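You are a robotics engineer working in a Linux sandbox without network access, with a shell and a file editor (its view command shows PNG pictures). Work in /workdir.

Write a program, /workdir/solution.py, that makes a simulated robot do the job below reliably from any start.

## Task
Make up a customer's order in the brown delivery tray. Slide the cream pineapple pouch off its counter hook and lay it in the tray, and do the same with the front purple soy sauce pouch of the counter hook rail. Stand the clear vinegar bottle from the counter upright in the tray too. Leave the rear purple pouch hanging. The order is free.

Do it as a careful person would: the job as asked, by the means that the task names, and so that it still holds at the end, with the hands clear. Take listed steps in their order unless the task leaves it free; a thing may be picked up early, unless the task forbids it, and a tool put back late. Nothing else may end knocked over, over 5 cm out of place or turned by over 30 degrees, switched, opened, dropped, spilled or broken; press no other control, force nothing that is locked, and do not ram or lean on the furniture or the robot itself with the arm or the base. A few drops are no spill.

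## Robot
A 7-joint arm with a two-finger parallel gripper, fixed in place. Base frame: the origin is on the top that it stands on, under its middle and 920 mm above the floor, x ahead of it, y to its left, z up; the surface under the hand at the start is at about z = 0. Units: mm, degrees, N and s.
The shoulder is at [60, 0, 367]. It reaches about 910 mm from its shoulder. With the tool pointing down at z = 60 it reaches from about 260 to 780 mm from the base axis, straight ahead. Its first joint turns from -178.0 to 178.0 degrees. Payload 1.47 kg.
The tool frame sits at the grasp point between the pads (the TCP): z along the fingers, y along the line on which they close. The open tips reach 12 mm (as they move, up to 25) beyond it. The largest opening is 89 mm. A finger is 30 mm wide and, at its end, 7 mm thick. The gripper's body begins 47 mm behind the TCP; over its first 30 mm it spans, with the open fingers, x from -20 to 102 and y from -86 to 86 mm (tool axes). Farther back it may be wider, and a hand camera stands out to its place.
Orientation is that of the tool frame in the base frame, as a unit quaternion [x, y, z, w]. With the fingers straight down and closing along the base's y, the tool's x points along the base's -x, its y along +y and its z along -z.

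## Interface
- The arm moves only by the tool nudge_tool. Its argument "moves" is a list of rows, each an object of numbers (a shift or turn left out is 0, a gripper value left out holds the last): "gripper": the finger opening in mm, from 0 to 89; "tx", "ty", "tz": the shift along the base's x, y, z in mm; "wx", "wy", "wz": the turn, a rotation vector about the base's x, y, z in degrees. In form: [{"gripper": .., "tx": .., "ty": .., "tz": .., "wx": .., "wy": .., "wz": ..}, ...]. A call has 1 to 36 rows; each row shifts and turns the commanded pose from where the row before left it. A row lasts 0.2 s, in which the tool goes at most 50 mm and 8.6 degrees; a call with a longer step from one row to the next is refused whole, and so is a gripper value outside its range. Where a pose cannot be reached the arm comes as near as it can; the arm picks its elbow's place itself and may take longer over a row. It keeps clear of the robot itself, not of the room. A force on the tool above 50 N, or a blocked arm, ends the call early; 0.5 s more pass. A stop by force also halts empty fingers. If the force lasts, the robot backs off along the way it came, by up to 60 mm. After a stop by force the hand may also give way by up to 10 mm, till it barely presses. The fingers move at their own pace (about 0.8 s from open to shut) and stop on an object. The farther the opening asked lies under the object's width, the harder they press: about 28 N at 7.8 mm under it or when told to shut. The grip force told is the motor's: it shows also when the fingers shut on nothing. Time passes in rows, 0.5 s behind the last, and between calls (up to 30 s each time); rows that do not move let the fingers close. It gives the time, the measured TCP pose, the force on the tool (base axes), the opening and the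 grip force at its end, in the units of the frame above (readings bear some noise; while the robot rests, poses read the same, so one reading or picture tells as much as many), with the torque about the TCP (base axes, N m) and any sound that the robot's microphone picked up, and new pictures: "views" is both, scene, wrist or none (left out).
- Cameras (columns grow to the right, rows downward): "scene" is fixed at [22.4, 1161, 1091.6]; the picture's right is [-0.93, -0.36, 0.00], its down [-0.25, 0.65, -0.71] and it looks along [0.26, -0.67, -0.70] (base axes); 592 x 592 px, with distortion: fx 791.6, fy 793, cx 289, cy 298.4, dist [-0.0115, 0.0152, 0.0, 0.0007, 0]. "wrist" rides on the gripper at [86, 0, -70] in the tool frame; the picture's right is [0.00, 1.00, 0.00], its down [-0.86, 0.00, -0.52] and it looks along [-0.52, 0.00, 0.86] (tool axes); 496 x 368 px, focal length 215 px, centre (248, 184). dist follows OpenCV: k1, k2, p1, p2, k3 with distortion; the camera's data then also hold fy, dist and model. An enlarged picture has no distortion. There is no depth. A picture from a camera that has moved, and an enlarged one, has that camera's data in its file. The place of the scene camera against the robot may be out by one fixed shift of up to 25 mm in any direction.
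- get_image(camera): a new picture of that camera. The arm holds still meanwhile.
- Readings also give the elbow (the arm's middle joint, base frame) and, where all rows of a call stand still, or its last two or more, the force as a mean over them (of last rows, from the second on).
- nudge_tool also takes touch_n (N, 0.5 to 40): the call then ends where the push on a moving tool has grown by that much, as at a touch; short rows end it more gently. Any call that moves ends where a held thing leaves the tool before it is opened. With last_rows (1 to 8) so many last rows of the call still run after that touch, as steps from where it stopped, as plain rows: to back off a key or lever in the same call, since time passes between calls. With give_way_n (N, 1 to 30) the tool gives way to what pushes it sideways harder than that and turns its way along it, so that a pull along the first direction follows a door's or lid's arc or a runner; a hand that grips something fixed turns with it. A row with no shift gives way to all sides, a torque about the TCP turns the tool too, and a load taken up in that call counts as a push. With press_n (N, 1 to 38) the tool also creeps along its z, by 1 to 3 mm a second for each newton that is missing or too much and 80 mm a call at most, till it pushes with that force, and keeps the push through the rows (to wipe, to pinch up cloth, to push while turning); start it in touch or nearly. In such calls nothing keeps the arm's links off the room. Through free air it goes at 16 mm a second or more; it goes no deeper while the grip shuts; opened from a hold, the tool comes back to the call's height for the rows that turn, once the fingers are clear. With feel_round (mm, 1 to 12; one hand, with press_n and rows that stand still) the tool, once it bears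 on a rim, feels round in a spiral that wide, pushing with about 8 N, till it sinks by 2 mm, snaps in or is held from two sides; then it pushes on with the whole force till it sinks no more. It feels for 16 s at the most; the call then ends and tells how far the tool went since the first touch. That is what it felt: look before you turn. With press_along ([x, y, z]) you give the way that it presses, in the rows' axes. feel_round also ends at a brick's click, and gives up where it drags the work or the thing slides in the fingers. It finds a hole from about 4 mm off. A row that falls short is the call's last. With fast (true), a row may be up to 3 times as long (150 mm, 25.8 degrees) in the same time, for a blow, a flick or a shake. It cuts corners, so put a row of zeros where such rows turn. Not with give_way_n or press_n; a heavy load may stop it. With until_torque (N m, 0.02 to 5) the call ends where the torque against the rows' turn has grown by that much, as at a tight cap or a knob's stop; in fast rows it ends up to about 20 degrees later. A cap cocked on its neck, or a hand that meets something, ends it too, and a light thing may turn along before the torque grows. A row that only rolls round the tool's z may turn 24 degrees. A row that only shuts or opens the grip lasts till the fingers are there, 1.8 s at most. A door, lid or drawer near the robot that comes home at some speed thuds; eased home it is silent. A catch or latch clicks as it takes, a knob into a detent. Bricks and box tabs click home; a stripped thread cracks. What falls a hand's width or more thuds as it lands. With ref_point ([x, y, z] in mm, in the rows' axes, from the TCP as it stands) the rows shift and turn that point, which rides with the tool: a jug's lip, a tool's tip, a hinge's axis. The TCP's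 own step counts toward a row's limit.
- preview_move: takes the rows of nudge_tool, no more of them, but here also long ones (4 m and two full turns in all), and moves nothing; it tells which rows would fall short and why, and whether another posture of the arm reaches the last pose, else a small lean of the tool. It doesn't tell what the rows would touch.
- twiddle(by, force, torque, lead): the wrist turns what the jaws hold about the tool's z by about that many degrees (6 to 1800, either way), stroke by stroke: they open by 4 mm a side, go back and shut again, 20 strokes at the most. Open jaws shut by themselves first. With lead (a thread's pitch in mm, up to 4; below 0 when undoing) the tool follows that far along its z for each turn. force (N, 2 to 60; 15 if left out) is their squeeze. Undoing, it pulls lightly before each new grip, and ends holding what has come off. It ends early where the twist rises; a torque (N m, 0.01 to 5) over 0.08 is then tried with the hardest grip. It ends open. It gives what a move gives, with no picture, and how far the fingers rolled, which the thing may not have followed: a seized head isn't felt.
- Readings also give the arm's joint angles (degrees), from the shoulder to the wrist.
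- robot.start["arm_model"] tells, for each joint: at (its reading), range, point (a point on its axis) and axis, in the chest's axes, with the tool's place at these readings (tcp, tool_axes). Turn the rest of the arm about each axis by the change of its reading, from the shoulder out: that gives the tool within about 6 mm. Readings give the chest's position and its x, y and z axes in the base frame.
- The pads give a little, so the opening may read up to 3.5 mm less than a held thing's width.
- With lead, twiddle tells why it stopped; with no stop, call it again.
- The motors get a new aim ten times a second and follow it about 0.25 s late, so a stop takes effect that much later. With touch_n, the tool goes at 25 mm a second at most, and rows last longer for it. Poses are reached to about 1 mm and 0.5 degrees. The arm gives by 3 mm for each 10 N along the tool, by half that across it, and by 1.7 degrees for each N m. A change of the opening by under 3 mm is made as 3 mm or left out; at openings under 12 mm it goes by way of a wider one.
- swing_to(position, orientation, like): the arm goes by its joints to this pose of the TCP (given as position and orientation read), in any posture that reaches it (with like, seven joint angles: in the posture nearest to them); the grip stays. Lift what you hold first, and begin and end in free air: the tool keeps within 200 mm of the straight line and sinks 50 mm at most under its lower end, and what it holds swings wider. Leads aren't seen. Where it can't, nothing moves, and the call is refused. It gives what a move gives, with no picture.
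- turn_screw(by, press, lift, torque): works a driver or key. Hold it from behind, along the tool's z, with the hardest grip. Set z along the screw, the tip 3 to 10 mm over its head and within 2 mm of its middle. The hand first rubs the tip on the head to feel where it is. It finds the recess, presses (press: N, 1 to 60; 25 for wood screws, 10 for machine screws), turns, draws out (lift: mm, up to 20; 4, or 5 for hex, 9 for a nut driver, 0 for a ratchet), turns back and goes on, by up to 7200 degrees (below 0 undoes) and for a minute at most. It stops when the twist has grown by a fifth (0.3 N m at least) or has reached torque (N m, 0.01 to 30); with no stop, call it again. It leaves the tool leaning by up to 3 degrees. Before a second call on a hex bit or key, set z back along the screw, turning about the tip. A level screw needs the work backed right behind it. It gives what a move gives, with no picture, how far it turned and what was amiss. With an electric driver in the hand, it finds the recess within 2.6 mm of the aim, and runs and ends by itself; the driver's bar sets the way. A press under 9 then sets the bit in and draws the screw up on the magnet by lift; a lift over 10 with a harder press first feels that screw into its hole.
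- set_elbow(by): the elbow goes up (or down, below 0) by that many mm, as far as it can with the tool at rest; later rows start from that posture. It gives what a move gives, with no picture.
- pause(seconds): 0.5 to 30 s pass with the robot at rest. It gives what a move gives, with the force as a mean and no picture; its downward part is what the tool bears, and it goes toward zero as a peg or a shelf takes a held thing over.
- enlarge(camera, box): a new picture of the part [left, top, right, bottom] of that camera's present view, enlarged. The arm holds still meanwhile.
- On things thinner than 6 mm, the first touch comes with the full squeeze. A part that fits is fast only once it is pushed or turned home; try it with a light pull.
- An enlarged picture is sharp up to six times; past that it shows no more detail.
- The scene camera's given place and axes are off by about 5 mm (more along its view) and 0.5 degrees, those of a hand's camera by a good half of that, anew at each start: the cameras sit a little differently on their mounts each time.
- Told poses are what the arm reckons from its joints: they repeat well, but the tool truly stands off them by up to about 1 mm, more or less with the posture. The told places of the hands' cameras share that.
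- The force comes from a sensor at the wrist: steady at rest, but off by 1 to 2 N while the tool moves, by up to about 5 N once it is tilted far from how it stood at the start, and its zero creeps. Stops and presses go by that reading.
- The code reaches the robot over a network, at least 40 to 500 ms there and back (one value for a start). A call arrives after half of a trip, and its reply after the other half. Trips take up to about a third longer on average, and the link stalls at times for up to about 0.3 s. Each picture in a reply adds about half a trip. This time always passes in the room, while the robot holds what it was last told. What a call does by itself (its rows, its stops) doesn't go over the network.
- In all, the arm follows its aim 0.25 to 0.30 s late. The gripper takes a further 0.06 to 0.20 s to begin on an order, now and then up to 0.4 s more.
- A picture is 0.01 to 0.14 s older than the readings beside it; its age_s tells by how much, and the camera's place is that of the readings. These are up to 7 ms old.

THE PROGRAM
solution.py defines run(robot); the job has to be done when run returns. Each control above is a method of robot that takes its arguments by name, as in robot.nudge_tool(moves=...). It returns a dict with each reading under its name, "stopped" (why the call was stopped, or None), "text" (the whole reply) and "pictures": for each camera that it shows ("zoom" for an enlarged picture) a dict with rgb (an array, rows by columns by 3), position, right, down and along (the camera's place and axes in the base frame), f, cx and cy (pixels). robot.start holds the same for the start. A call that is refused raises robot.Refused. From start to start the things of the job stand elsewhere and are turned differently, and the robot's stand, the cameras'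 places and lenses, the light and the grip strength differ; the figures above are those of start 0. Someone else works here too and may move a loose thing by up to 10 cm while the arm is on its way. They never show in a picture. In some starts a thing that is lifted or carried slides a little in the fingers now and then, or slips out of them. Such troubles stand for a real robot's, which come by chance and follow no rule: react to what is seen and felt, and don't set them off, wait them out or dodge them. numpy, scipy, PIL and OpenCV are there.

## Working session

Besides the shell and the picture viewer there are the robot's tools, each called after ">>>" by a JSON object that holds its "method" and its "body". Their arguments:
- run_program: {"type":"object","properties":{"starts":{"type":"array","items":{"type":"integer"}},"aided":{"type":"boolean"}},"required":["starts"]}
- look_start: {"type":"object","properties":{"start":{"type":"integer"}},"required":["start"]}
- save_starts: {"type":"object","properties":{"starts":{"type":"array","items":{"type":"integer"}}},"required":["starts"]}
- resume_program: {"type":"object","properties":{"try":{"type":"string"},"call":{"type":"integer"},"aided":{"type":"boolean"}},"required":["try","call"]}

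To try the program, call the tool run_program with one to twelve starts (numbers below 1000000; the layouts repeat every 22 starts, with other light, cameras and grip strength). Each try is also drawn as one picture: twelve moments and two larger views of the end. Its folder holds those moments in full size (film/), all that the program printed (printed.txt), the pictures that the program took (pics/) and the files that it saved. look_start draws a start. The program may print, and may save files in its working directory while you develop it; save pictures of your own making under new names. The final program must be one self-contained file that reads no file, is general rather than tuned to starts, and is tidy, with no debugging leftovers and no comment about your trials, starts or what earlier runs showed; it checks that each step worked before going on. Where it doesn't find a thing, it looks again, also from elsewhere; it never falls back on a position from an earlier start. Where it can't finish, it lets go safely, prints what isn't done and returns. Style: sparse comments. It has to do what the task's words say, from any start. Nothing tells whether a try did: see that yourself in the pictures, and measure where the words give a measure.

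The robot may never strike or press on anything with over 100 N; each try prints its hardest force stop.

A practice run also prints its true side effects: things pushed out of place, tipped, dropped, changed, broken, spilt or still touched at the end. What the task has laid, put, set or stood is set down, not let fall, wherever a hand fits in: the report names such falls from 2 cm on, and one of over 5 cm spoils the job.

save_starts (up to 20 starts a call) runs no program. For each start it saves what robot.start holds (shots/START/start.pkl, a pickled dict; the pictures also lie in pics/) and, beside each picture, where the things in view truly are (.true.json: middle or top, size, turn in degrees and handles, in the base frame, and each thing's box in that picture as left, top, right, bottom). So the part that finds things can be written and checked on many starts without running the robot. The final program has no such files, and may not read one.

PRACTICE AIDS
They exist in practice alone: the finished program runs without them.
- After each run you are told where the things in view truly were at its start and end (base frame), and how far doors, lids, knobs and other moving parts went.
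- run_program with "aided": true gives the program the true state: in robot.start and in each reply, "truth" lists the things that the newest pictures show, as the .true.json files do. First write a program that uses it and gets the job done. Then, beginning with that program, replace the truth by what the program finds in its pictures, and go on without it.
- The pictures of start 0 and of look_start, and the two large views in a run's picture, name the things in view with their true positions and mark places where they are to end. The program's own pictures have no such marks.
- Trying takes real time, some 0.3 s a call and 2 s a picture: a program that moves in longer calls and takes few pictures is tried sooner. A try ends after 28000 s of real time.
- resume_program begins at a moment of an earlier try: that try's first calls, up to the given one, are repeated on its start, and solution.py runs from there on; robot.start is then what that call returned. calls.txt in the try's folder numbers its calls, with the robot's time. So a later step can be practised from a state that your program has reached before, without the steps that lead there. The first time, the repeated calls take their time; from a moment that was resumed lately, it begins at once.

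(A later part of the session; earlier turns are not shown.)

View /workdir/tmp/v.png

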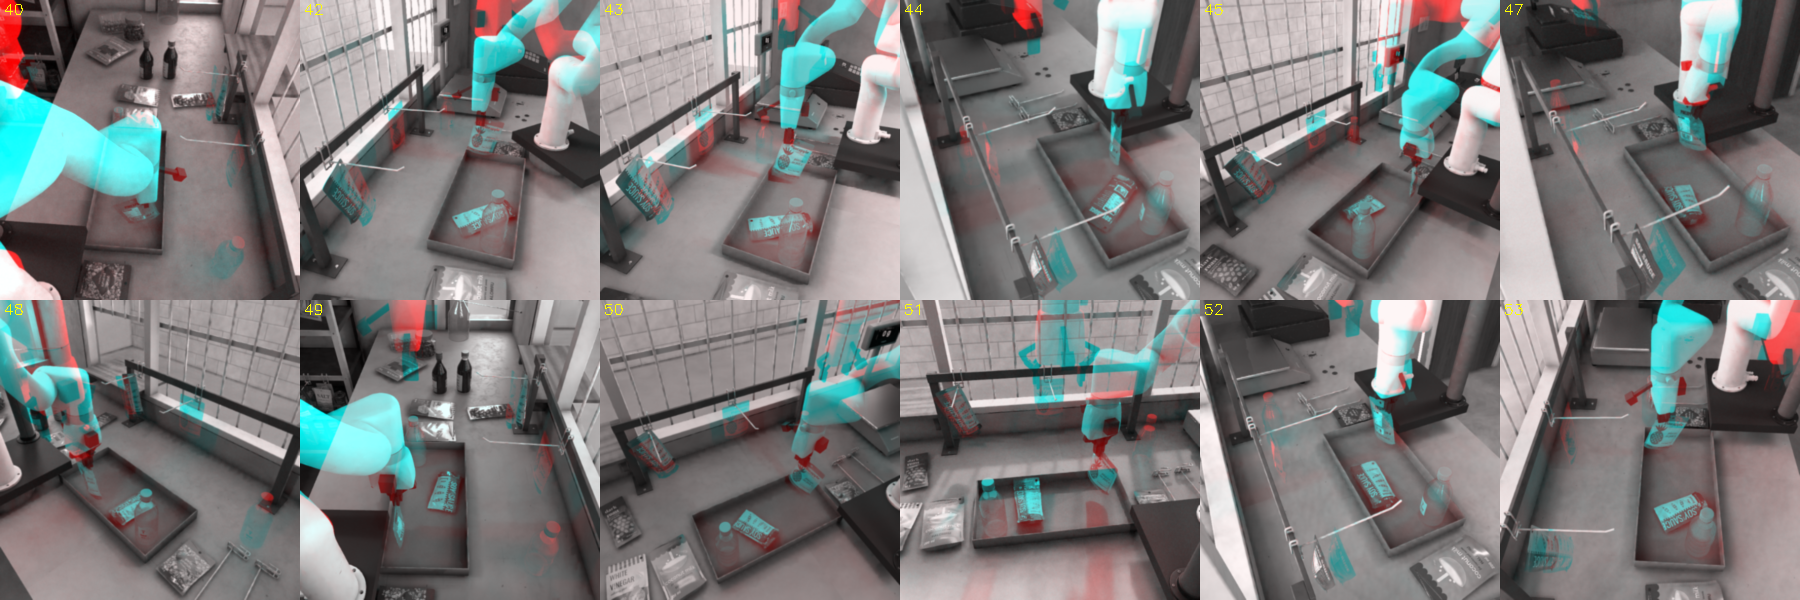

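```bash
cd /workdir && wc -l src/*.py tmp/dev.py && cat tmp/build.sh && cat src/a_geom.py src/b_model.py src/c_world.py
```

```text
   98 src/a_geom.py
  127 src/b_model.py
  251 src/c2_sight.py
   87 src/c_world.py
  315 src/d_plan.py
   73 src/e_arm.py
  249 src/f_job.py
   30 tmp/dev.py
 1230 total
#!/bin/bash
cd /workdir; cat src/a_geom.py src/b_model.py src/c_world.py src/c2_sight.py src/d_plan.py src/e_arm.py src/f_job.py tmp/dev.py "$@" > solution.py; python3 -m py_compile solution.py
"""Makes up the order: the vinegar bottle, the front soy pouch and the pineapple pouch go into the tray."""
from itertools import product

import cv2
import numpy as np
from scipy import ndimage, optimize
from scipy.sparse import csgraph
from scipy.spatial.transform import Rotation

UP = np.array([0.0, 0.0, 1.0])


class Trouble(Exception):
    """A step did not work."""


# ---------------------------------------------------------------- geometry

def unit(v):
    v = np.asarray(v, float)
    return v / np.linalg.norm(v, axis=-1, keepdims=True)


def heading(degrees):
    return np.array([np.cos(np.radians(degrees)), np.sin(np.radians(degrees)), 0.0])


def azimuth(v):
    return np.degrees(np.arctan2(v[1], v[0]))


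def turn(axis, degrees):
    return Rotation.from_rotvec(unit(axis) * np.radians(degrees)).as_matrix()


def axes(z, y):
    z = unit(z)
    y = unit(y - z * np.dot(y, z))
    return np.column_stack([np.cross(y, z), y, z])


def pose(position, rotation=None):
    T = np.zeros(np.shape(position)[:-1] + (4, 4)) + np.eye(4)
    T[..., :3, 3] = position
    if rotation is not None:
        T[..., :3, :3] = rotation
    return T


def shifted(T, by):
    T = T.copy()
    T[..., :3, 3] += by
    return T


def apply(T, points):
    return np.asarray(points, float) @ np.swapaxes(T[..., :3, :3], -1, -2) + (
        T[:3, 3] if T.ndim == 2 else T[..., None, :3, 3])


def difference(A, B):
    """Shift (mm) and rotation vector (rad), in base axes, that take pose A to pose B."""
    R = B[..., :3, :3] @ np.swapaxes(A[..., :3, :3], -1, -2)
    return B[..., :3, 3] - A[..., :3, 3], Rotation.from_matrix(R).as_rotvec()


def between(A, B, share):
    shift, spin = difference(A, B)
    T = shifted(A, shift * share)
    T[..., :3, :3] = Rotation.from_rotvec(spin * share).as_matrix() @ A[..., :3, :3]
    return T


def box(T, half, radius=0.0):
    """An obstacle: a box with half sizes `half` at pose T, grown by `radius`."""
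    return T, np.asarray(half, float), radius


def rod(a, b, radius):
    a, b = np.asarray(a, float), np.asarray(b, float)
    return box(pose((a + b) / 2, axes(b - a, np.array([0.3, 0.8, 0.1]))), (0, 0, np.linalg.norm(b - a) / 2), radius)


def gap(balls, radii, obstacles):
    """Least distance from each set of balls to the obstacles."""
    least = np.full(balls.shape[:-2], 1e3)
    for T, half, radius in obstacles:
        d = np.abs((balls - T[:3, 3]) @ T[:3, :3]) - half
        outside = np.maximum(d, 0)
        distance = np.sqrt(np.einsum('...i,...i', outside, outside)) - radius - radii
        least = np.minimum(least, distance.min(-1))
    return least


def ball_grid(xs, ys, zs, radius):
    return np.array([(x, y, z, radius) for x, y, z in product(xs, ys, zs)], float)


# ---------------------------------------------------------------- model of the robot

CAMERA_IN_TOOL = pose((86, 0, -70), axes((-0.5165, 0, 0.8563), np.array([-0.8563, 0, -0.5165])))
ROBOT_POLE = rod((-100, 172, 100), (-100, 172, 1000), 45)
ROBOT_STAND = [box(pose((0, 48, 50)), (142, 192, 52)), ROBOT_POLE, rod((60, 0, 100), (60, 0, 370), 68)]


def tip_reach(opening):
    """How far the finger tips stand beyond the TCP."""
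    return 25 - 13 * (opening / 89) ** 2.2


def finger_balls(opening):
    y, z = opening / 2, tip_reach(opening)
    return np.vstack([ball_grid((-10, 0, 10), (-y - 3.5, y + 3.5), (z - 4,), 4.5),
                      ball_grid((-8, 8), (-y - 6, y + 6), (z - 17, z - 31), 8)])


def hand_balls(opening):
    y, z = opening / 2, tip_reach(opening)
    wide = 39 + 0.4 * opening
    return np.vstack([ball_grid((0,), (-y - 10, y + 10), (z - 49,), 15),
                      ball_grid((0,), (-wide, wide), (z - 73, z - 85), 14),
                      ball_grid((0,), (-32, 0, 32), (-70,), 22),
                      ball_grid((-6, 6), (-22, 22), (-95, -124), 31),
                      [(-40, 0, -105, 22), (92, 0, -76, 25), (66, 0, -106, 14), (48, 0, -124, 16),
                       (0, 0, -165, 46), (0, -50, -168, 16)]])


class Model:
    """Kinematics and a ball model of the arm; works on whole batches of postures (radians)."""

    def __init__(self, start):
        m = start['arm_model']
        chest = np.array(start['chest position'])
        self.limits = np.radians(m['range'])
        self.axis, self.point = unit(m['axis']), np.array(m['point']) + chest
        tool = pose(m['tcp'] + chest, Rotation.from_matrix(np.array(m['tool_axes']).T).as_matrix())
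        # Re-express the chain about the posture with all joints at zero.
        straight = self.links(-np.radians(m['at']))
        self.tool = straight[6] @ tool
        self.point = np.array([apply(T, p) for T, p in zip(straight, self.point)])
        self.axis = np.array([T[:3, :3] @ a for T, a in zip(straight, self.axis)])
        shoulder, elbow, wrist, flange = self.point[[1, 3, 5, 6]]
        self.arm_balls = [(1, shoulder + (0, 0, 110), 80), (1, shoulder + (0, 0, 190), 62),
                          (2, elbow - (25, 0, 40), 66), (3, elbow + (0, 35, 0), 62), (3, elbow - (0, 35, 0), 62),
                          (3, wrist - (-15, 0, 285), 68), (3, wrist - (0, 0, 220), 52),
                          (4, wrist - (0, 0, 160), 50), (4, wrist - (0, 30, 118), 48),
                          (4, wrist - (0, 62, 65), 40), (4, wrist - (0, 52, 0), 44),
                          (5, wrist + (0, 8, 0), 50), (5, flange - (0, 0, 98), 48), (5, flange - (0, 0, 55), 46)]

    def links(self, q):
        q = np.asarray(q, float)
        T, chain = np.eye(4), []
        for i, (axis, point) in enumerate(zip(self.axis, self.point)):
            K = np.cross(np.eye(3), axis)
            angle = q[..., i, None, None]
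            step = np.zeros(q.shape[:-1] + (4, 4))
            step[..., :3, :3] = np.eye(3) + np.sin(angle) * K + (1 - np.cos(angle)) * (K @ K)
            step[..., :3, 3] = point - step[..., :3, :3] @ point
            step[..., 3, 3] = 1
            T = T @ step
            chain.append(T)
        return chain

    def tcp(self, q):
        return self.links(q)[6] @ self.tool

    def solve(self, goal, q, rounds):
        """Least-norm steps toward the goal poses, as the arm itself takes them."""
        for k in range(rounds + 1):
            chain = self.links(q)
            T = chain[6] @ self.tool
            shift, spin = difference(T, goal)
            error = np.concatenate([shift / 300, spin], -1)
            if k == rounds:
                return q, np.linalg.norm(error, axis=-1) < 0.004
            axis = np.stack([L[:, :3, :3] @ a for L, a in zip(chain, self.axis)], 1)
            point = np.stack([L[:, :3, :3] @ p + L[:, :3, 3] for L, p in zip(chain, self.point)], 1)
            J = np.concatenate([np.cross(axis, T[:, None, :3, 3] - point) / 300, axis], -1)
            step = (J @ np.linalg.solve(np.swapaxes(J, 1, 2) @ J + 1e-3 * np.eye(6), error[..., None]))[..., 0]
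            step /= np.maximum(1, np.abs(step).max(-1, keepdims=True) / 0.35)
            q = np.clip(q + step, *self.limits.T)

    def postures(self, goals):
        """Elbow-up postures that reach the goals: (index of the goal, posture)."""
        wrist = goals[:, :3, 3] - 247 * goals[:, :3, 2] - self.point[1]
        reach = np.clip(np.linalg.norm(wrist, axis=1), 200, 620)
        seeds = []
        for swivel in (-0.7, 0, 0.7):
            q = np.zeros((len(goals), 7))
            inner = np.arccos(reach / 650)
            q[:, 0] = np.arctan2(wrist[:, 1], wrist[:, 0]) - 0.8 * swivel
            q[:, 1] = np.arctan2(np.hypot(wrist[:, 0], wrist[:, 1]), wrist[:, 2]) - inner - 0.18
            q[:, 2] = swivel
            q[:, 3] = 2 * inner + 0.4
            M = np.swapaxes(self.links(q)[3][:, :3, :3], 1, 2) @ goals[:, :3, :3] @ self.tool[:3, :3].T
            q[:, 4] = np.arctan2(M[:, 1, 2], M[:, 0, 2])
            q[:, 5] = np.arccos(np.clip(M[:, 2, 2], -1, 1))
            q[:, 6] = np.arctan2(M[:, 2, 1], -M[:, 2, 0])
            seeds.append(np.clip(q, *self.limits.T))
        index = np.tile(np.arange(len(goals)), len(seeds))
        q, reached = self.solve(goals[index], np.vstack(seeds), 12)
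        return index[reached], q[reached]

    def comfort(self, q):
        """Degrees to the nearest joint limit or singular posture, where the arm's path is hard to foresee."""
        spare = np.minimum(q - self.limits[:, 0], self.limits[:, 1] - q).min(-1)
        shoulder, wrist = (np.hypot(q[..., i], np.cos(q[..., j])) for i, j in ((1, 2), (5, 4)))
        return np.degrees(np.min([spare, q[..., 3] - 0.5, q[..., 5] - 0.12, shoulder - 0.45, wrist - 0.3], 0))

    def clearance(self, q, opening, obstacles, load=None, near=()):
        """Least gap of the robot and its load to the obstacles; the fingers and load may touch those in `near`."""
        chain = self.links(q)
        T = chain[6] @ self.tool
        arm = np.stack([chain[i][..., :3, :3] @ p + chain[i][..., :3, 3] for i, p, _ in self.arm_balls], -2)
        arm_radii = np.array([r for _, _, r in self.arm_balls], float)
        hand, ends = hand_balls(opening), finger_balls(opening)
        if load is not None:
            ends = np.vstack([ends, load])
        everything = list(obstacles) + list(near)
        return np.min([gap(arm, arm_radii + 8, everything + [ROBOT_POLE]),
                       gap(arm[..., 7:, :], arm_radii[7:], ROBOT_STAND),
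                       gap(apply(T, hand[:, :3]), hand[:, 3], everything + ROBOT_STAND),
                       gap(apply(T, ends[:, :3]), ends[:, 3], list(obstacles) + ROBOT_STAND)], 0)


# ---------------------------------------------------------------- the things and where they are

TRAY_HALF, TRAY_RIM, TRAY_FLOOR = np.array([117.5, 235.0]), 40.0, 4.0
BOTTLE_RADIUS, CAP_MIDDLE, CAP_WIDTH = 34.5, 183.5, 31.0
BAR_LOW, BAR_HIGH, BAR_THICK, POST, WALL = 285.0, 315.0, 7.0, 362.5, 92.0
# A hook's root, bend and tip, from the spot on the counter under its root.
WIRE = np.array([(0, 0, 283), (-172, 0, 291.4), (-187.8, 0, 302)], float)
OUTWARD = unit(WIRE[1] - WIRE[0])
HOOK_STAND_OFF, POUCH_PITCH = 12.0, 35.0
# Pouch axes: x through it, y across, z toward its top, a thin flap from z = fold on. It hangs rolled about x.
POUCHES = {'soy': dict(half=np.array([13, 43, 92.5]), hole=np.array([0, -35, 85.0]), fold=37.0, roll=-18.0),
           'pineapple': dict(half=np.array([11, 52.5, 75]), hole=np.array([0, 0, 68.0]), fold=30.0, roll=0.0)}


def on_hook(name, out):
    """The pose, in its hook's axes, of a pouch that hangs `out` mm from the root."""
    R = turn((1, 0, 0), POUCHES[name]['roll'])
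    return pose(WIRE[0] + out * OUTWARD - R @ POUCHES[name]['hole'], R)


def pouch_box(name, T):
    half = POUCHES[name]['half']
    return box(T, half - half[0], half[0])


def pouch_balls(name, T):
    thick, wide, high = POUCHES[name]['half']
    balls = ball_grid((0,), np.linspace(8 - wide, wide - 8, 4), np.linspace(8 - high, high - 8, 6), thick)
    return np.column_stack([apply(T, balls[:, :3]), balls[:, 3]])


def bottle_balls(T):
    balls = np.array([(0, 0, z, BOTTLE_RADIUS + 1) for z in (35, 60, 90, 120)]
                     + [(*(26 * heading(a)[:2]), 9, 9) for a in range(0, 360, 45)])
    return np.column_stack([apply(T, balls[:, :3]), balls[:, 3]])


class World:
    """What is known of the counter. The rail's x points to the window, its y along the bar."""

    def __init__(self):
        self.rail = self.tray = self.bottle = self.rear = None
        self.hooks, self.hanging, self.lying = {}, {}, {}

    def fixtures(self):
        def block(x, y, z):
            low, high = np.array([x, y, z], float).T
            return box(self.rail @ pose((low + high) / 2), (high - low) / 2)

        found = [block((-900, 200), (-1300, 1300), (-100, 0)), block((WALL, 300), (-1300, 1300), (0, 1500)),
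                 block((0, BAR_THICK), (-POST - 20, POST + 20), (BAR_LOW, BAR_HIGH))]
        for side in (-1, 1):
            found.append(block((3, 33), (side * POST - 14, side * POST + 14), (0, BAR_HIGH + 6)))
            # Past the rail's ends the counter isn't surveyed: the arm stays high there.
            beyond = sorted((side * (POST + 235), side * 1300))
            found += [block((-720, WALL), beyond, (0, 190)), block((-40, WALL), beyond, (0, 600))]
        for hook in self.hooks.values():
            root, bend, tip = apply(hook, WIRE)
            found += [rod(root, bend, 3), rod(bend, tip, 3), box(hook @ pose(WIRE[0] + (7, 0, 12)), (12, 16, 35))]
        if len(self.hooks) < len(POUCHES):
            found.append(block((-230, 0), (-POST, POST), (0, WIRE[2, 2])))
        return found

    def rim(self):
        x, y = TRAY_HALF - 3
        return ([box(self.tray @ pose((s * x, 0, TRAY_RIM / 2)), (3, y, TRAY_RIM / 2)) for s in (-1, 1)]
                + [box(self.tray @ pose((0, s * y, TRAY_RIM / 2)), (x, 3, TRAY_RIM / 2)) for s in (-1, 1)]
                + [box(self.tray, (x, y, TRAY_FLOOR))])

    def thing(self, name):
        if name == 'bottle' and self.bottle is not None:
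            return [rod(apply(self.bottle, 30 * UP), apply(self.bottle, 122 * UP), BOTTLE_RADIUS + 3),
                    rod(apply(self.bottle, 150 * UP), apply(self.bottle, 180 * UP), 22)]
        if name == 'rear' and self.rear is not None:
            return [pouch_box('soy', self.rear)]
        return [pouch_box(name, place[name]) for place in (self.hanging, self.lying) if name in place]

    def obstacles(self, *but):
        things = [b for name in ('bottle', 'rear', *POUCHES) if name not in but for b in self.thing(name)]
        return self.fixtures() + self.rim() + things

    def in_tray(self, points):
        """How far the points lie inside the tray's walls."""
        local = apply(np.linalg.inv(self.tray), points)
        return (TRAY_HALF - 6 - np.abs(local[..., :2])).min(-1)
```

```bash
cd /workdir && cat src/c2_sight.py src/d_plan.py
```

```text
# ---------------------------------------------------------------- seeing

CAP_RIMS = np.array([CAP_WIDTH / 2 * heading(a) + z * UP for a, z in product(range(0, 360, 20), (-8.5, 8.5))])
SEEN = dict(rail=0.18, tray=0.25, cap=0.5, pouch=0.33, wire=0.18)


def ramp(value, zero, one):
    return np.clip((value - zero) / (one - zero), 0, 1)


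def white_balance(rgb):
    """Gains that give the picture's greyish parts the counter's warm grey."""
    usable = rgb[(rgb.max(2) > 60) & (rgb.max(2) < 245)][::5]
    gain = np.ones(3)
    for _ in range(4):
        tint = usable * gain / (usable * gain).max(1, keepdims=True)
        greys = tint[tint.min(1) > 0.68]
        if len(greys) > 400:
            gain *= (1, 0.93, 0.865) / np.median(greys, 0)
    return gain / gain.min()


def colour_maps(rgb):
    """How well each pixel fits the colours of the things."""
    hue, sat, value = cv2.split(cv2.cvtColor(rgb / 259, cv2.COLOR_RGB2HSV))
    hue, light = (hue + 60) % 360 - 60, value / np.percentile(value, 60)

    def hues(low, high, soft=4):
        return ramp(hue, low - soft, low) * ramp(hue, high + soft, high)

    green = cv2.GaussianBlur(np.log(rgb) @ np.float32([-0.6, 1, -0.4]), (0, 0), 0.8)
    ridges = cv2.morphologyEx(np.log(rgb.min(2)), cv2.MORPH_TOPHAT, np.ones((9, 9), np.uint8))
    red_to_blue, blue_to_green = rgb[..., 0] / rgb[..., 2], rgb[..., 2] / rgb[..., 1]
    vivid = ramp(sat, 0.58, 0.72)
    return {'rail': ramp(green, 0.01, 0.06) * ramp(light, 0.95, 0.7) * ramp(red_to_blue, 1.55, 1.35),
            'tray': hues(21, 39) * ramp(sat, 0.33, 0.42) * ramp(sat, 0.85, 0.75),
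            'cap': (hues(44 - 5 * vivid, 66) * ramp(sat + 0.25 * ramp(value, 0.85, 0.97), 0.38, 0.5)
                    * ramp(light + 0.3 * vivid, 0.5, 0.7)),
            'soy': ramp(green, -0.05, -0.14) * ramp(blue_to_green, 0.74, 0.84) * ramp(red_to_blue, 1.0, 1.15),
            'pineapple': hues(2, 17) * ramp(sat, 0.38, 0.5) * ramp(light, 0.4, 0.6),
            'cream': hues(31, 70, 8) * ramp(sat, 0.18, 0.28),
            'dark': ramp(np.log(value), 0, -3),
            'wire': ramp(ridges, 0.03, 0.5) * ramp(sat, 0.35, 0.2)}


class View:
    def __init__(self, picture, gain=None):
        self.camera = pose(picture['position'], np.column_stack([picture[k] for k in ('right', 'down', 'along')]))
        self.focal = np.array([picture['f'], picture.get('fy', picture['f'])])
        self.centre = np.array([picture['cx'], picture['cy']]) - 0.5
        rgb = np.ascontiguousarray(picture['rgb'])
        if picture.get('dist') is not None:
            K = np.array([[self.focal[0], 0, self.centre[0]], [0, self.focal[1], self.centre[1]], [0, 0, 1]])
            rgb = cv2.undistort(rgb, K, np.array(picture['dist'], float))
        rgb = cv2.GaussianBlur(rgb.astype(np.float32), (0, 0), 0.7) + 4
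        self.gain = white_balance(rgb) if gain is None else gain
        self.maps, self.blurred = colour_maps(np.minimum(rgb * self.gain, 259).astype(np.float32)), {}

    def project(self, points):
        local = (points - self.camera[:3, 3]) @ self.camera[:3, :3]
        return self.centre + self.focal * local[..., :2] / np.maximum(local[..., 2:], 1e-3)

    def on_plane(self, pixel, height):
        ray = self.camera[:3, :3] @ (*((pixel - self.centre) / self.focal), 1)
        return self.camera[:3, 3] + ray * (height - self.camera[2, 3]) / min(ray[2], -1e-3)

    def sample(self, colour, points, blur):
        """The colour map's values where the points appear; nan outside the picture."""
        if (colour, blur) not in self.blurred:
            self.blurred[colour, blur] = cv2.GaussianBlur(self.maps[colour], (0, 0), blur)
        pixels = np.moveaxis(self.project(points)[..., ::-1], -1, 0)
        return ndimage.map_coordinates(self.blurred[colour, blur], pixels, order=1, cval=np.nan)


# A pattern is a list of parts (view, colour, points that show the colour, points that don't), in a thing's axes.

def pairs(view, colour, points, *offsets):
    points = np.asarray(points, float)
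    return view, colour, np.vstack([points] * len(offsets)), np.vstack([points + by for by in offsets])


def outline(view, colour, T, corners, *margins):
    """The colour shows just inside the outline of a convex thing at about T, and not just outside."""
    eye = apply(np.linalg.inv(T), view.camera[:3, 3])
    rays = unit(corners - eye) @ axes(corners.mean(0) - eye, np.array([0.3, 0.8, 0.1]))
    ring = corners[cv2.convexHull(np.float32(rays[:, :2] / (1 + rays[:, 2:])), returnPoints=False)[:, 0]]
    on, off = [], []
    for (a, b), margin in product(zip(ring, np.roll(ring, -1, 0)), margins):
        out = unit(np.cross(b - a, a - eye))
        out *= margin * np.sign(out @ (a - corners.mean(0)))
        edge = np.linspace(a, b, int(np.linalg.norm(b - a) / np.ptp(corners, axis=0).max() * 10) + 3)[1:-1]
        on.append(edge - out)
        off.append(edge + out)
    return view, colour, np.vstack(on), np.vstack(off)


def contrast(pattern, T, blur=0.8):
    """How well the pattern fits at the poses T, from -1 to 1."""
    return np.mean([np.nan_to_num(view.sample(colour, apply(T, on), blur) - view.sample(colour, apply(T, off), blur)).mean(-1)
                    for view, colour, on, off in pattern], 0)


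def search(score, centre, span, count=1500):
    """The best values within the span about the centre, and their score."""
    rng = np.random.default_rng(0)
    centre, span = np.asarray(centre, float), np.asarray(span, float)
    pool = centre + span * rng.uniform(-1, 1, (count, len(span)))
    step = 1.5 * span / count ** (1 / np.count_nonzero(span))
    for _ in range(9):
        marks = np.concatenate([score(pool[k:k + 4000]) for k in range(0, len(pool), 4000)])
        best = pool[np.argsort(-marks)[:20]]
        moved = np.repeat(best, 15, 0) + step * rng.normal(size=(300, len(span)))
        pool, step = np.vstack([best, np.clip(moved, centre - span, centre + span)]), 0.65 * step
    return best[0], marks.max()


def level_poses(values):
    """Poses on the counter from rows of x, y and yaw."""
    values = np.asarray(values, float)
    T = pose(values * (1, 1, 0))
    T[..., :3, :3] = Rotation.from_rotvec(np.radians(values[..., 2:]) * UP).as_matrix()
    return T


def refine(pattern, T, span, blur=0.8, count=1500):
    """The pose within a span of x, y and yaw about T where the pattern fits best, and how well."""
    values, mark = search(lambda v: contrast(pattern, T @ level_poses(v), blur), (0, 0, 0), span, count)
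    return T @ level_poses(values), mark


def corners_of(xs, ys, zs):
    return np.array(list(product(xs, ys, zs)), float)


def mount_error(views):
    """The shift, in its own axes, that puts the hand camera where it sees the wide open fingers as it does."""
    fingers = [apply(np.linalg.inv(CAMERA_IN_TOOL), corners_of((-14, 14), (44.5 * side, 51 * side), (-22, 11)))
               for side in (-1, 1)]
    patterns = [[outline(view, 'dark', view.camera, finger, 0.8) for finger in fingers] for view in views]
    return pose(search(lambda by: sum(contrast(pattern, view.camera @ pose(-by)) for view, pattern in zip(views, patterns)),
                       (0, 0, 0), (7, 7, 7), 4000)[0])


def rail_pattern(views, margin):
    bar = [(BAR_THICK / 2, y, (BAR_LOW + BAR_HIGH) / 2) for y in np.linspace(-POST, POST, 14)]
    posts = [(17, side * POST, z) for side, z in product((-1, 1), range(50, 251, 50))]
    return ([pairs(view, 'rail', bar, *(0.7 * margin * corners_of((-1, 1), (0,), (-1, 1)))) for view in views]
            + [pairs(view, 'rail', posts, *(margin * heading(a) for a in range(0, 360, 90))) for view in views])


def find_rail(views):
    def placed(v):
        return level_poses(v * (0, 0, 1)) @ level_poses(v * (1, 1, 0))

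    pattern = rail_pattern(views, 90)
    values, _ = search(lambda v: contrast(pattern, placed(v), 7), (600, 0, 0), (350, 700, 180), 60000)
    return follow_rail(views, placed(values))


def follow_rail(views, T):
    T, _ = refine(rail_pattern(views, 50), T, (70, 70, 8), 3)
    return refine(rail_pattern(views, 26), T, (20, 20, 3), 1.5)


def fit_rail(view, T):
    T, mark = follow_rail([view], T)
    parts = [corners_of((0, BAR_THICK), (-POST - 12, POST + 12), (BAR_LOW, BAR_HIGH))]
    for y in (-POST, POST):
        parts += [corners_of((6, 31), (y - 12.5, y + 12.5), (30, BAR_LOW)), corners_of((-24, 60), (y - 25, y + 25), (0, 4))]
    return refine([outline(view, 'rail', T, part, 4, 9) for part in parts], T, (20, 20, 3), 1.0)[0], mark


def tray_pattern(view, T, *margins):
    x, y = TRAY_HALF
    return [outline(view, 'tray', T, corners_of((-x, x), (-y, y), (0, TRAY_RIM)), *margins)]


def find_tray(views):
    x, y = TRAY_HALF - 50
    edges = [(np.linspace((side * x, -y, 20), (side * x, y, 20), 8), (side * 100, 0, 0)) for side in (-1, 1)]
    edges += [(np.linspace((-x, side * y, 20), (x, side * y, 20), 5), (0, side * 100, 0)) for side in (-1, 1)]
    pattern = [pairs(view, 'tray', *edge) for view, edge in product(views, edges)]
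    T, _ = refine(pattern, pose((100, 0, 0)), (800, 900, 90), 5, 30000)
    return max((fit_tray(view, T, 50) for view in views), key=lambda fit: fit[1])


def fit_tray(view, T, reach):
    T, _ = refine(tray_pattern(view, T, 12, 30), T, (reach, reach, reach / 4), 2, 6000)
    return refine(tray_pattern(view, T, 3, 7), T, (20, 20, 4))


def cap_pattern(view, cap):
    pixel = np.linalg.norm(cap - view.camera[:3, 3]) / view.focal[0]
    return [outline(view, 'cap', pose(cap), CAP_RIMS, 1.5 * pixel, 3 * pixel)]


def find_cap(view, height, near, reach):
    """The middle of a yellow cap that stands at this height within reach of `near`, or None."""
    mask = cv2.morphologyEx((view.maps['cap'] > 0.4).astype(np.uint8), cv2.MORPH_CLOSE, np.ones((3, 3), np.uint8))
    best, found = SEEN['cap'], None
    for contour in cv2.findContours(mask, cv2.RETR_EXTERNAL, cv2.CHAIN_APPROX_SIMPLE)[0]:
        m = cv2.moments(cv2.convexHull(contour))
        if m['m00'] < 20:
            continue
        cap = view.on_plane(np.array([m['m10'], m['m01']]) / m['m00'], height)
        expected = cv2.contourArea(cv2.convexHull(np.float32(view.project(cap + CAP_RIMS))))
        if np.linalg.norm((cap - near)[:2]) < reach and 0.45 * expected < m['m00'] < 1.7 * expected:
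            T, mark = refine(cap_pattern(view, cap), pose(cap), (10, 10, 0), count=300)
            if mark > best:
                best, found = mark, T[:3, 3]
    return found


def print_pattern(view, name, T, margin):
    """The print on the front of a pouch at T: the soy's purple and cream halves, the pineapple's orange top."""
    across = np.array([0, margin, 0])
    if name == 'soy':
        seam = np.array([(-12 + max(z, 0) ** 2 / 750, 4, z) for z in range(-50, 81, 10)])
        parts = [('soy', seam + across, seam - across), ('cream', seam - across, seam + across)]
    else:
        band = np.array([(-1, y, 65) for y in range(-45, 46, 10)])
        ends = corners_of((-1,), (-1, 1), range(58, 73, 3))
        below = band - (2, 0, 12 + margin)
        parts = [('pineapple', band, below), ('cream', below, band), ('pineapple', band, band + (10 + margin) * UP),
                 ('pineapple', ends * (1, 51 - margin, 1), ends * (1, 54 + margin, 1))]
    return [(view, colour, apply(T, on), apply(T, off)) for colour, on, off in parts]


def find_hook(view, rail, name):
    """The pose of the hook that a pouch hangs on and how far out it hangs, or None."""
    middle = rail @ pose((-HOOK_STAND_OFF, 0, 0))
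    T, mark = refine(print_pattern(view, name, on_hook(name, 85), 12), middle, (80, POST, 0), 1.5, 5000)
    x, y, _ = apply(np.linalg.inv(middle), T[:3, 3])
    hook = fit_hook(view, middle @ pose((0, y, 0)), 85 - x, (4, 35, 1)) if mark > SEEN['pouch'] else None
    return None if hook is None else (hook, fit_pouch(view, hook, name)[0])


def fit_hook(view, hook, out, span):
    shaft, end = np.linspace(WIRE[0] + out * OUTWARD, WIRE[1], 14), np.linspace(WIRE[1], WIRE[2], 5)[:-1]
    pattern = [pairs(view, 'wire', np.vstack([shaft, end, end]), (0, 5, 0), (0, -5, 0), (0, 0, 5), (0, 0, -5))]
    hook, mark = refine(pattern, refine(pattern, hook, span, 1.5, 3000)[0], (3, 3, 1))
    return hook if mark > SEEN['wire'] else None


def fit_pouch(view, hook, name):
    """How far out on its hook the foremost pouch hangs, and whether one shows at all."""
    pattern = [part for margin in (3, 7) for part in print_pattern(view, name, on_hook(name, 0), margin)]
    (out,), mark = search(lambda outs: contrast(pattern, hook @ pose(outs * OUTWARD), 1.5), [95], [85], 200)
    return out, mark > SEEN['pouch']


# ---------------------------------------------------------------- planning

PINCH, POUCH_OPENING, RELEASE_OPENING, CAP_OPENING = 3.0, 24.0, 56.0, 60.0
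CARRY_HEIGHT = 54.0


class Leg:
    """A straight piece of motion: where it ends for each candidate, and what it has to keep clear of."""

    def __init__(self, ends, opening, obstacles, near=(), load=None, margin=4.0):
        self.ends, self.opening, self.margin = np.asarray(ends), opening, margin
        self.obstacles, self.near, self.load = obstacles, near, load


class Batch:
    """Candidate motions; those that can't be reached or would hit something drop out."""

    def __init__(self, model, index, q):
        self.model, self.index, self.q = model, index, q
        self.marks = np.zeros((len(q), 0, 7))
        self.spare, self.ease = np.full(len(q), 30.0), np.full(len(q), 25.0)

    def keep(self, which):
        for name in ('index', 'q', 'marks', 'spare', 'ease'):
            setattr(self, name, getattr(self, name)[which])

    def mark(self):
        self.marks = np.concatenate([self.marks, self.q[:, None]], 1)
        return self

    def back_to(self, mark):
        self.q = self.marks[:, mark]
        return self

    def run(self, *legs):
        for leg in legs:
            if not len(self.q):
                break
            shift, spin = difference(self.model.tcp(self.q), leg.ends[self.index])
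            steps = int(max(np.linalg.norm(shift, axis=1).max() / 35, np.linalg.norm(spin, axis=1).max() / 0.17)) + 1
            for left in range(steps, 0, -1):
                goal = between(self.model.tcp(self.q), leg.ends[self.index], 1 / left)
                q, reached = self.model.solve(goal, self.q, 3)
                reached &= np.abs(q - self.q).max(1) < 0.5
                self.q = q
                spare = self.model.clearance(q, leg.opening, leg.obstacles, leg.load, leg.near) - leg.margin
                self.spare, self.ease = np.minimum(self.spare, spare), np.minimum(self.ease, self.model.comfort(q))
                self.keep(reached & (self.spare > 0) & (self.ease > 3))
                if not len(self.q):
                    break
        return self

    def ranked(self, costs, q_now, mark):
        """Order of the candidates, counting tight places and the way from the present posture to a mark."""
        way = np.degrees(np.abs(self.marks[:, mark] - q_now)) @ (1, 1, 1, 1, 0.6, 0.6, 0.3)
        return np.argsort(costs[self.index] + 0.03 * way + 120 / (self.spare + 4) + 100 / (self.ease + 2))


def candidates(model, leg):
    """All postures that reach the leg's ends without a collision."""
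    hand = hand_balls(leg.opening)
    free = np.flatnonzero(gap(apply(leg.ends, hand[:, :3]), hand[:, 3], [*leg.obstacles, *leg.near]) > leg.margin)
    if not len(free):
        return Batch(model, free, np.zeros((0, 7)))
    index, q = model.postures(leg.ends[free])
    return Batch(model, free[index], q).run(leg)


def route(model, start, goal, opening, obstacles, load=None):
    """Postures that lead from start to goal by straight joint moves clear of the obstacles, or None."""
    rng = np.random.default_rng(0)
    ends = np.array([start, goal])
    at_ends = model.clearance(ends, opening, obstacles, load)
    mixed = np.r_[np.zeros(20), np.ones(20), rng.random(60)][:, None]
    seeds = start + (goal - start) * mixed
    aims = model.tcp(seeds)
    aims = shifted(aims, rng.normal(0, 70, (100, 3)) + UP * rng.uniform(0, 250, (100, 1)))
    vias = model.solve(aims, seeds, 5)[0]
    nodes = np.vstack([ends, vias[model.clearance(vias, opening, obstacles, load) > 35]])
    length = np.linalg.norm((nodes[:, None] - nodes) * (1, 1, 1, 1, 0.6, 0.6, 0.3), axis=-1) + 0.15
    cleared = set()
    for _ in range(250):
        distance, before = csgraph.dijkstra(length, indices=0, return_predecessors=True)
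        if not np.isfinite(distance[1]):
            break
        path = [1]
        while path[0] != 0:
            path.insert(0, before[path[0]])
        for a, b in zip(path, path[1:]):
            if (a, b) in cleared:
                continue
            qs = np.linspace(nodes[a], nodes[b], int(np.abs(nodes[b] - nodes[a]).max() / 0.035) + 2)
            away = np.linalg.norm(model.tcp(qs)[:, None, :3, 3] - model.tcp(ends)[:, :3, 3], axis=-1)
            needed = np.minimum(25, (at_ends - 2 + 0.12 * away).min(1))
            if (model.clearance(qs, opening, obstacles, load) < needed).any():
                length[a, b] = length[b, a] = 0
                break
            cleared.add((a, b))
        else:
            return nodes[path[1:]]
    return None


def routed(arm, batch, costs, mark, opening, obstacles, load=None, fits=lambda k: True):
    """Yields the best candidates to whose marked posture a way leads from where the arm is: (number, way)."""
    seen = set()
    for k in batch.ranked(costs, arm.q, mark) if len(batch.q) else ():
        if batch.index[k] not in seen and len(seen) < 25:
            seen.add(batch.index[k])
            way = route(arm.model, arm.q, batch.marks[k, mark], opening, obstacles, load) if fits(k) else None
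            if way is not None:
                yield batch.index[k], way


def backed(T, distance):
    return shifted(T, -distance * T[..., :3, 2])


def slide_path(world, name, held):
    """Tool poses that lead the pouch's hole along the wire, up its bent end and well clear of the tip."""
    root, bend, tip = apply(world.hooks[name], WIRE)
    T = world.hanging[name]
    out, end = unit(bend - root), tip - bend
    hole = apply(T, POUCHES[name]['hole'])
    run = out * ((bend - hole) @ out)
    stations = ((0.4 * run, 2, 0), (run - 25 * out, 2, 0), (run, 2, 14), (run + end / 2, 3, 24),
                (run + end + 12 * unit(end), 5, 24), (run + end + 50 * unit(end), 14, 10))
    return [pose(hole + by + lift * UP, turn(np.cross(out, UP), lean)) @ shifted(T, -hole) @ np.linalg.inv(held)
            for by, lift, lean in stations]


def pouch_approach(world, name, held, twist):
    """Tool poses before and at a grip, turned about the finger tips so that the wrist stays away from the rail."""
    T = world.hanging[name]
    square = T @ np.linalg.inv(held)
    tips = apply(square, (0, 0, tip_reach(0)))
    grip = pose(tips, turn(np.cross(square[:3, 2], T[:3, 0]), twist)) @ pose(-tips) @ square
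    return shifted(grip, -70 * square[:3, 2]), grip


def pinch(name, side, pitch, offset, flip):
    """A pouch's pose in the tool when the pads hold its flap right next to the hole, or None if they'd miss it."""
    shape = POUCHES[name]
    upright = turn((1, 0, 0), -shape['roll'])
    z = upright @ (0, -side * np.cos(np.radians(pitch)), -np.sin(np.radians(pitch)))
    beside = upright @ (0, side * np.sin(np.radians(pitch)), -np.cos(np.radians(pitch)))
    pad = np.array([a * z + b * beside for a, b in product(range(-38, 0, 4), range(-14, 15, 4))])
    for past in range(8, 69, 4):
        tips = shape['hole'] + offset * beside + past * z
        if (tips + pad)[:, 2].min() < shape['fold'] - 3:
            break
        if (np.abs(tips + pad) < shape['half']).all(1).mean() > 0.8:
            return np.linalg.inv(pose(tips - tip_reach(0) * z, axes(z, np.array([flip, 0, 0]))))
    return None


def askew(held):
    """Degrees between the fingers and the length of the pouch that they hold."""
    return np.degrees(np.arccos(min(1, -held[2, 2])))


def plan_pouch_grip(arm, world, name):
    """Yields pinches on a hanging pouch's top: (way, grip, the poses that slide it off, its pose in the tool)."""
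    options, costs = [], []
    for side, pitch, offset, flip in product((-1, 1), range(20, 126, 7), (27, 33), (-1, 1)):
        held = pinch(name, side, pitch, offset, flip)
        for twist in (0, 8, 16, 24, 32) if held is not None else ():
            options.append((held, twist))
            costs.append(0.35 * twist + 0.5 * max(askew(held), 20) + 0.5 * offset - 6 * held[0, 2])
    befores, grips = np.swapaxes([pouch_approach(world, name, *option) for option in options], 0, 1)
    slides = np.array([slide_path(world, name, held) for held, _ in options])
    rest, near = world.obstacles(name, 'rear'), world.thing('rear')
    batch = candidates(arm.model, Leg(grips, POUCH_OPENING, rest, near)).mark()
    batch.run(Leg(befores, POUCH_OPENING, rest, near)).mark().run(Leg(grips, POUCH_OPENING, rest, near))
    batch.run(*(Leg(slides[:, k], 2, rest, near, margin=0) for k in range(slides.shape[1])))
    for i, way in routed(arm, batch, np.array(costs), 1, POUCH_OPENING, world.obstacles()):
        yield way, grips[i], slides[i], options[i][0]


def drape(name, held, flat, slope, roll):
    """Tool poses that set a hanging pouch's foot down and then lay it over into the pose `flat`.

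    Its top flap ends at `slope`, with the hand's side raised by `roll`. The pouch is bent only across its width
    and never pushed together: twisted or buckled, the flap can catch on a finger.
    """
    tool = flat @ np.linalg.inv(held)
    along = flat[:3, 2]
    hinge = np.cross(along, UP)
    body = POUCHES[name]['half'][2] + POUCHES[name]['fold']
    foot = flat[:3, 3] * (1, 1, 0) + TRAY_FLOOR * UP - (POUCHES[name]['half'][2] + 8) * along
    fold = apply(flat, POUCHES[name]['fold'] * UP)
    raising = -roll if tool[:3, 2] @ hinge > 0 else roll
    poses = []
    for lean, bend, rise, pull, share in ((90, 90, 45, 0, 0), (90, 90, 5, 0, 0), (68, 60 + slope / 3, 4, 0, 0),
                                          (45, 30 + slope / 1.5, 5, 2, 0), (24, slope, 7, 4, 0.5), (0, slope, 14, 8, 1)):
        at = foot + turn(hinge, lean) @ along * body + (rise + 0.8 * roll * share) * UP + pull * along
        poses.append(pose(at, turn(along, -raising * share) @ turn(hinge, bend)) @ pose(-fold) @ tool)
    return poses


def withdrawal(T, flat):
    """Where the opened fingers have brushed the flap flat, where they are off it, and where they are well clear."""
    T = shifted(T, 24 * flat[..., :3, 2])
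    return backed(T, 10), backed(T, 70), shifted(backed(T, 70), 50 * UP)


def plan_lay(arm, world, name, held):
    """Yields ways to lay a pouch that is at `held` in the tool: (way, tool poses, the pouch's last pose)."""
    half = POUCHES[name]['half']
    corners = np.array([(0, y * half[1], z * half[2]) for y, z in product((-1, 1), repeat=2)])
    others = [b for other in ('bottle', *POUCHES) if other != name for b in world.thing(other)]
    turns = [turn(UP, yaw) @ turn((0, 1, 0), 90 * face) for yaw, face in product(range(0, 360, 15), (-1, 1))]
    flats = world.tray @ np.array([pose((x, y, TRAY_FLOOR + half[0]), R)
                                   for x, y, R in product(range(-45, 46, 15), range(-165, 166, 15), turns)])
    outline = pouch_balls(name, np.eye(4))
    room = np.minimum(world.in_tray(apply(flats, corners)).min(1), gap(apply(flats, outline[:, :3]), outline[:, 3], others))
    flats, room = flats[room > 10], room[room > 10]
    if not len(flats):
        raise Trouble('no room in the tray')
    lengthwise = apply(np.linalg.inv(world.tray) @ flats, corners)[..., 1]
    free = [TRAY_HALF[1] + lengthwise.min(1), TRAY_HALF[1] - lengthwise.max(1)]
    if world.bottle is not None and world.in_tray(world.bottle[:3, 3]) > 0:
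        free[int(apply(np.linalg.inv(world.tray), world.bottle[:3, 3])[1] > 0)] -= 130
    wish = 200 / np.minimum(room, 35) - 0.12 * np.maximum(*free) * bool(world.hanging)
    order = np.argsort(wish + np.random.default_rng(0).uniform(0, 8, len(wish)))
    everything = world.obstacles(name)
    for best in np.split(order[:1500], (250, 700)):
        options = list(product(best, ((55, 0), (70, 0), (88, 0), (88, 12), (88, 22))))
        if not options:
            break
        paths = np.array([drape(name, held, flats[k], *shape) for k, shape in options])
        costs = np.array([wish[k] + 0.15 * slope + 0.8 * roll for k, (slope, roll) in options])
        legs = [Leg(paths[:, k], 2, everything) for k in range(paths.shape[1])]
        loose, clear, away = withdrawal(paths[:, -1], flats[[k for k, _ in options]])
        batch = candidates(arm.model, Leg(paths[:, -1], POUCH_OPENING, everything)).run(*legs[-2::-1]).mark()
        batch.run(*legs[1:], Leg(loose, POUCH_OPENING, everything), Leg(clear, POUCH_OPENING, everything),
                  Leg(clear, RELEASE_OPENING, everything), Leg(away, RELEASE_OPENING, everything))
        for i, way in routed(arm, batch, costs, 0, 2, everything, pouch_balls(name, held)):
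            yield way, paths[i], flats[options[i][0]]


def plan_carry(model, world, held, q):
    """Low, level ways for the bottle into the tray as lists of tool poses, the best first."""
    start = model.tcp(q)
    foot = start @ held
    load, everything = bottle_balls(held), world.obstacles('bottle')
    spots = apply(world.tray, [(x, y, TRAY_FLOOR) for x, y in product((-55, 0, 55), range(-172, 173, 43))])
    others = [b for name in POUCHES for b in world.thing(name)]
    spots = spots[gap(spots[:, None] + 12 * UP, BOTTLE_RADIUS + 12, others) > 0]
    wish = -0.06 * np.linalg.norm((spots - model.point[0])[:, :2], axis=1) + 0.08 * spots @ world.rail[:3, 0]
    spots, wish = spots[np.argsort(wish)[:5]], np.sort(wish)[:5]
    pulls = [np.zeros(3)] + [-d * world.rail[:3, :3] @ heading(a) for d in (120, 240) for a in (-50, 0, 50)]
    paths, costs = [], []
    for (spot, cost), pull, lift, yaw in product(zip(spots, wish), pulls, (12, CARRY_HEIGHT), range(-120, 121, 30)):
        def carried(position, height, angle):
            return pose((*position[:2], height), turn(UP, angle) @ foot[:3, :3]) @ np.linalg.inv(held)

        via = foot[:3, 3] + pull
        paths.append([carried(foot[:3, 3], max(lift, foot[2, 3]), 0), carried(via, lift, 0), carried(via, CARRY_HEIGHT, 0),
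                      carried(spot, CARRY_HEIGHT, yaw), carried(spot, TRAY_FLOOR + 8, yaw)])
        length = np.linalg.norm(pull) + np.linalg.norm(spot - via)
        costs.append(cost + 0.01 * length + 0.02 * abs(yaw) + 3 * (lift < CARRY_HEIGHT))
    if not paths:
        return []
    paths, costs = np.array(paths), np.array(costs)
    batch = Batch(model, np.arange(len(paths)), np.tile(q, (len(paths), 1))).mark()
    batch.run(Leg(paths[:, 0], CAP_WIDTH, everything),
              *(Leg(paths[:, k], CAP_WIDTH, everything, load=load) for k in range(1, 5)))
    batch.run(Leg(backed(paths[:, 4], 70), CAP_OPENING, everything))
    return list(paths[batch.index[batch.ranked(costs, q, 0)[:8]]])


def cap_grip(foot, R):
    level = np.hypot(*R[:2, 2])
    return pose(foot + (CAP_MIDDLE + 3 * level) * UP - (9 - 4 * level) * R[:, 2], R)


def plan_bottle_grip(arm, world):
    """Yields grips on the cap, as steep as there is room for, from which the bottle can be carried: (way, grip)."""
    grips, costs = [], []
    for pitch, yaw, flip in product((90, 75, 60, 45, 30, 15), range(0, 360, 15), (-1, 1)):
        z = heading(yaw) * np.cos(np.radians(pitch)) - UP * np.sin(np.radians(pitch))
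        grips.append(cap_grip(world.bottle[:3, 3], axes(z, flip * heading(yaw + 90))))
        costs.append(0.08 * (90 - pitch))
    grips, costs = np.array(grips), np.array(costs)
    rest = world.obstacles('bottle')
    batch = candidates(arm.model, Leg(grips, CAP_OPENING, rest, margin=7)).mark()
    batch.run(Leg(backed(grips, 70), CAP_OPENING, rest, margin=7)).mark().back_to(0)
    batch.run(Leg(shifted(grips, 15 * UP), CAP_WIDTH, rest, margin=7))

    def can_carry(k):
        return plan_carry(arm.model, world, np.linalg.inv(grips[batch.index[k]]) @ world.bottle, batch.marks[k, 0])

    for i, way in routed(arm, batch, costs, 1, CAP_OPENING, world.obstacles(), fits=can_carry):
        yield way, grips[i]


def viewpoints(world, target, distance, *angles):
    """Places at these (azimuth from the rail's front, elevation) about the target."""
    return [target + distance * world.rail[:3, :3] @ turn(UP, -a) @ turn((0, 1, 0), e) @ (-1, 0, 0) for a, e in angles]


def plan_look(arm, obstacles, target, eyes, right):
    """Yields ways to where the hand camera sees the target above the fingers, from the first eyes in reach."""
    poses, costs = [], []
    for (rank, eye), roll in product(enumerate(eyes), range(0, 360, 20)):
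        along = unit(target - eye)
        R = axes(along, turn(along, roll) @ (0.01, 0, 1)) @ turn((1, 0, 0), -14)
        poses.append(pose(eye, R) @ np.linalg.inv(CAMERA_IN_TOOL))
        costs.append(4 * rank - 40 * R[:, 0] @ right)
    batch = candidates(arm.model, Leg(poses, arm.width, obstacles, margin=30)).mark()
    for _, way in routed(arm, batch, np.array(costs), 0, arm.width, obstacles):
        yield way
```

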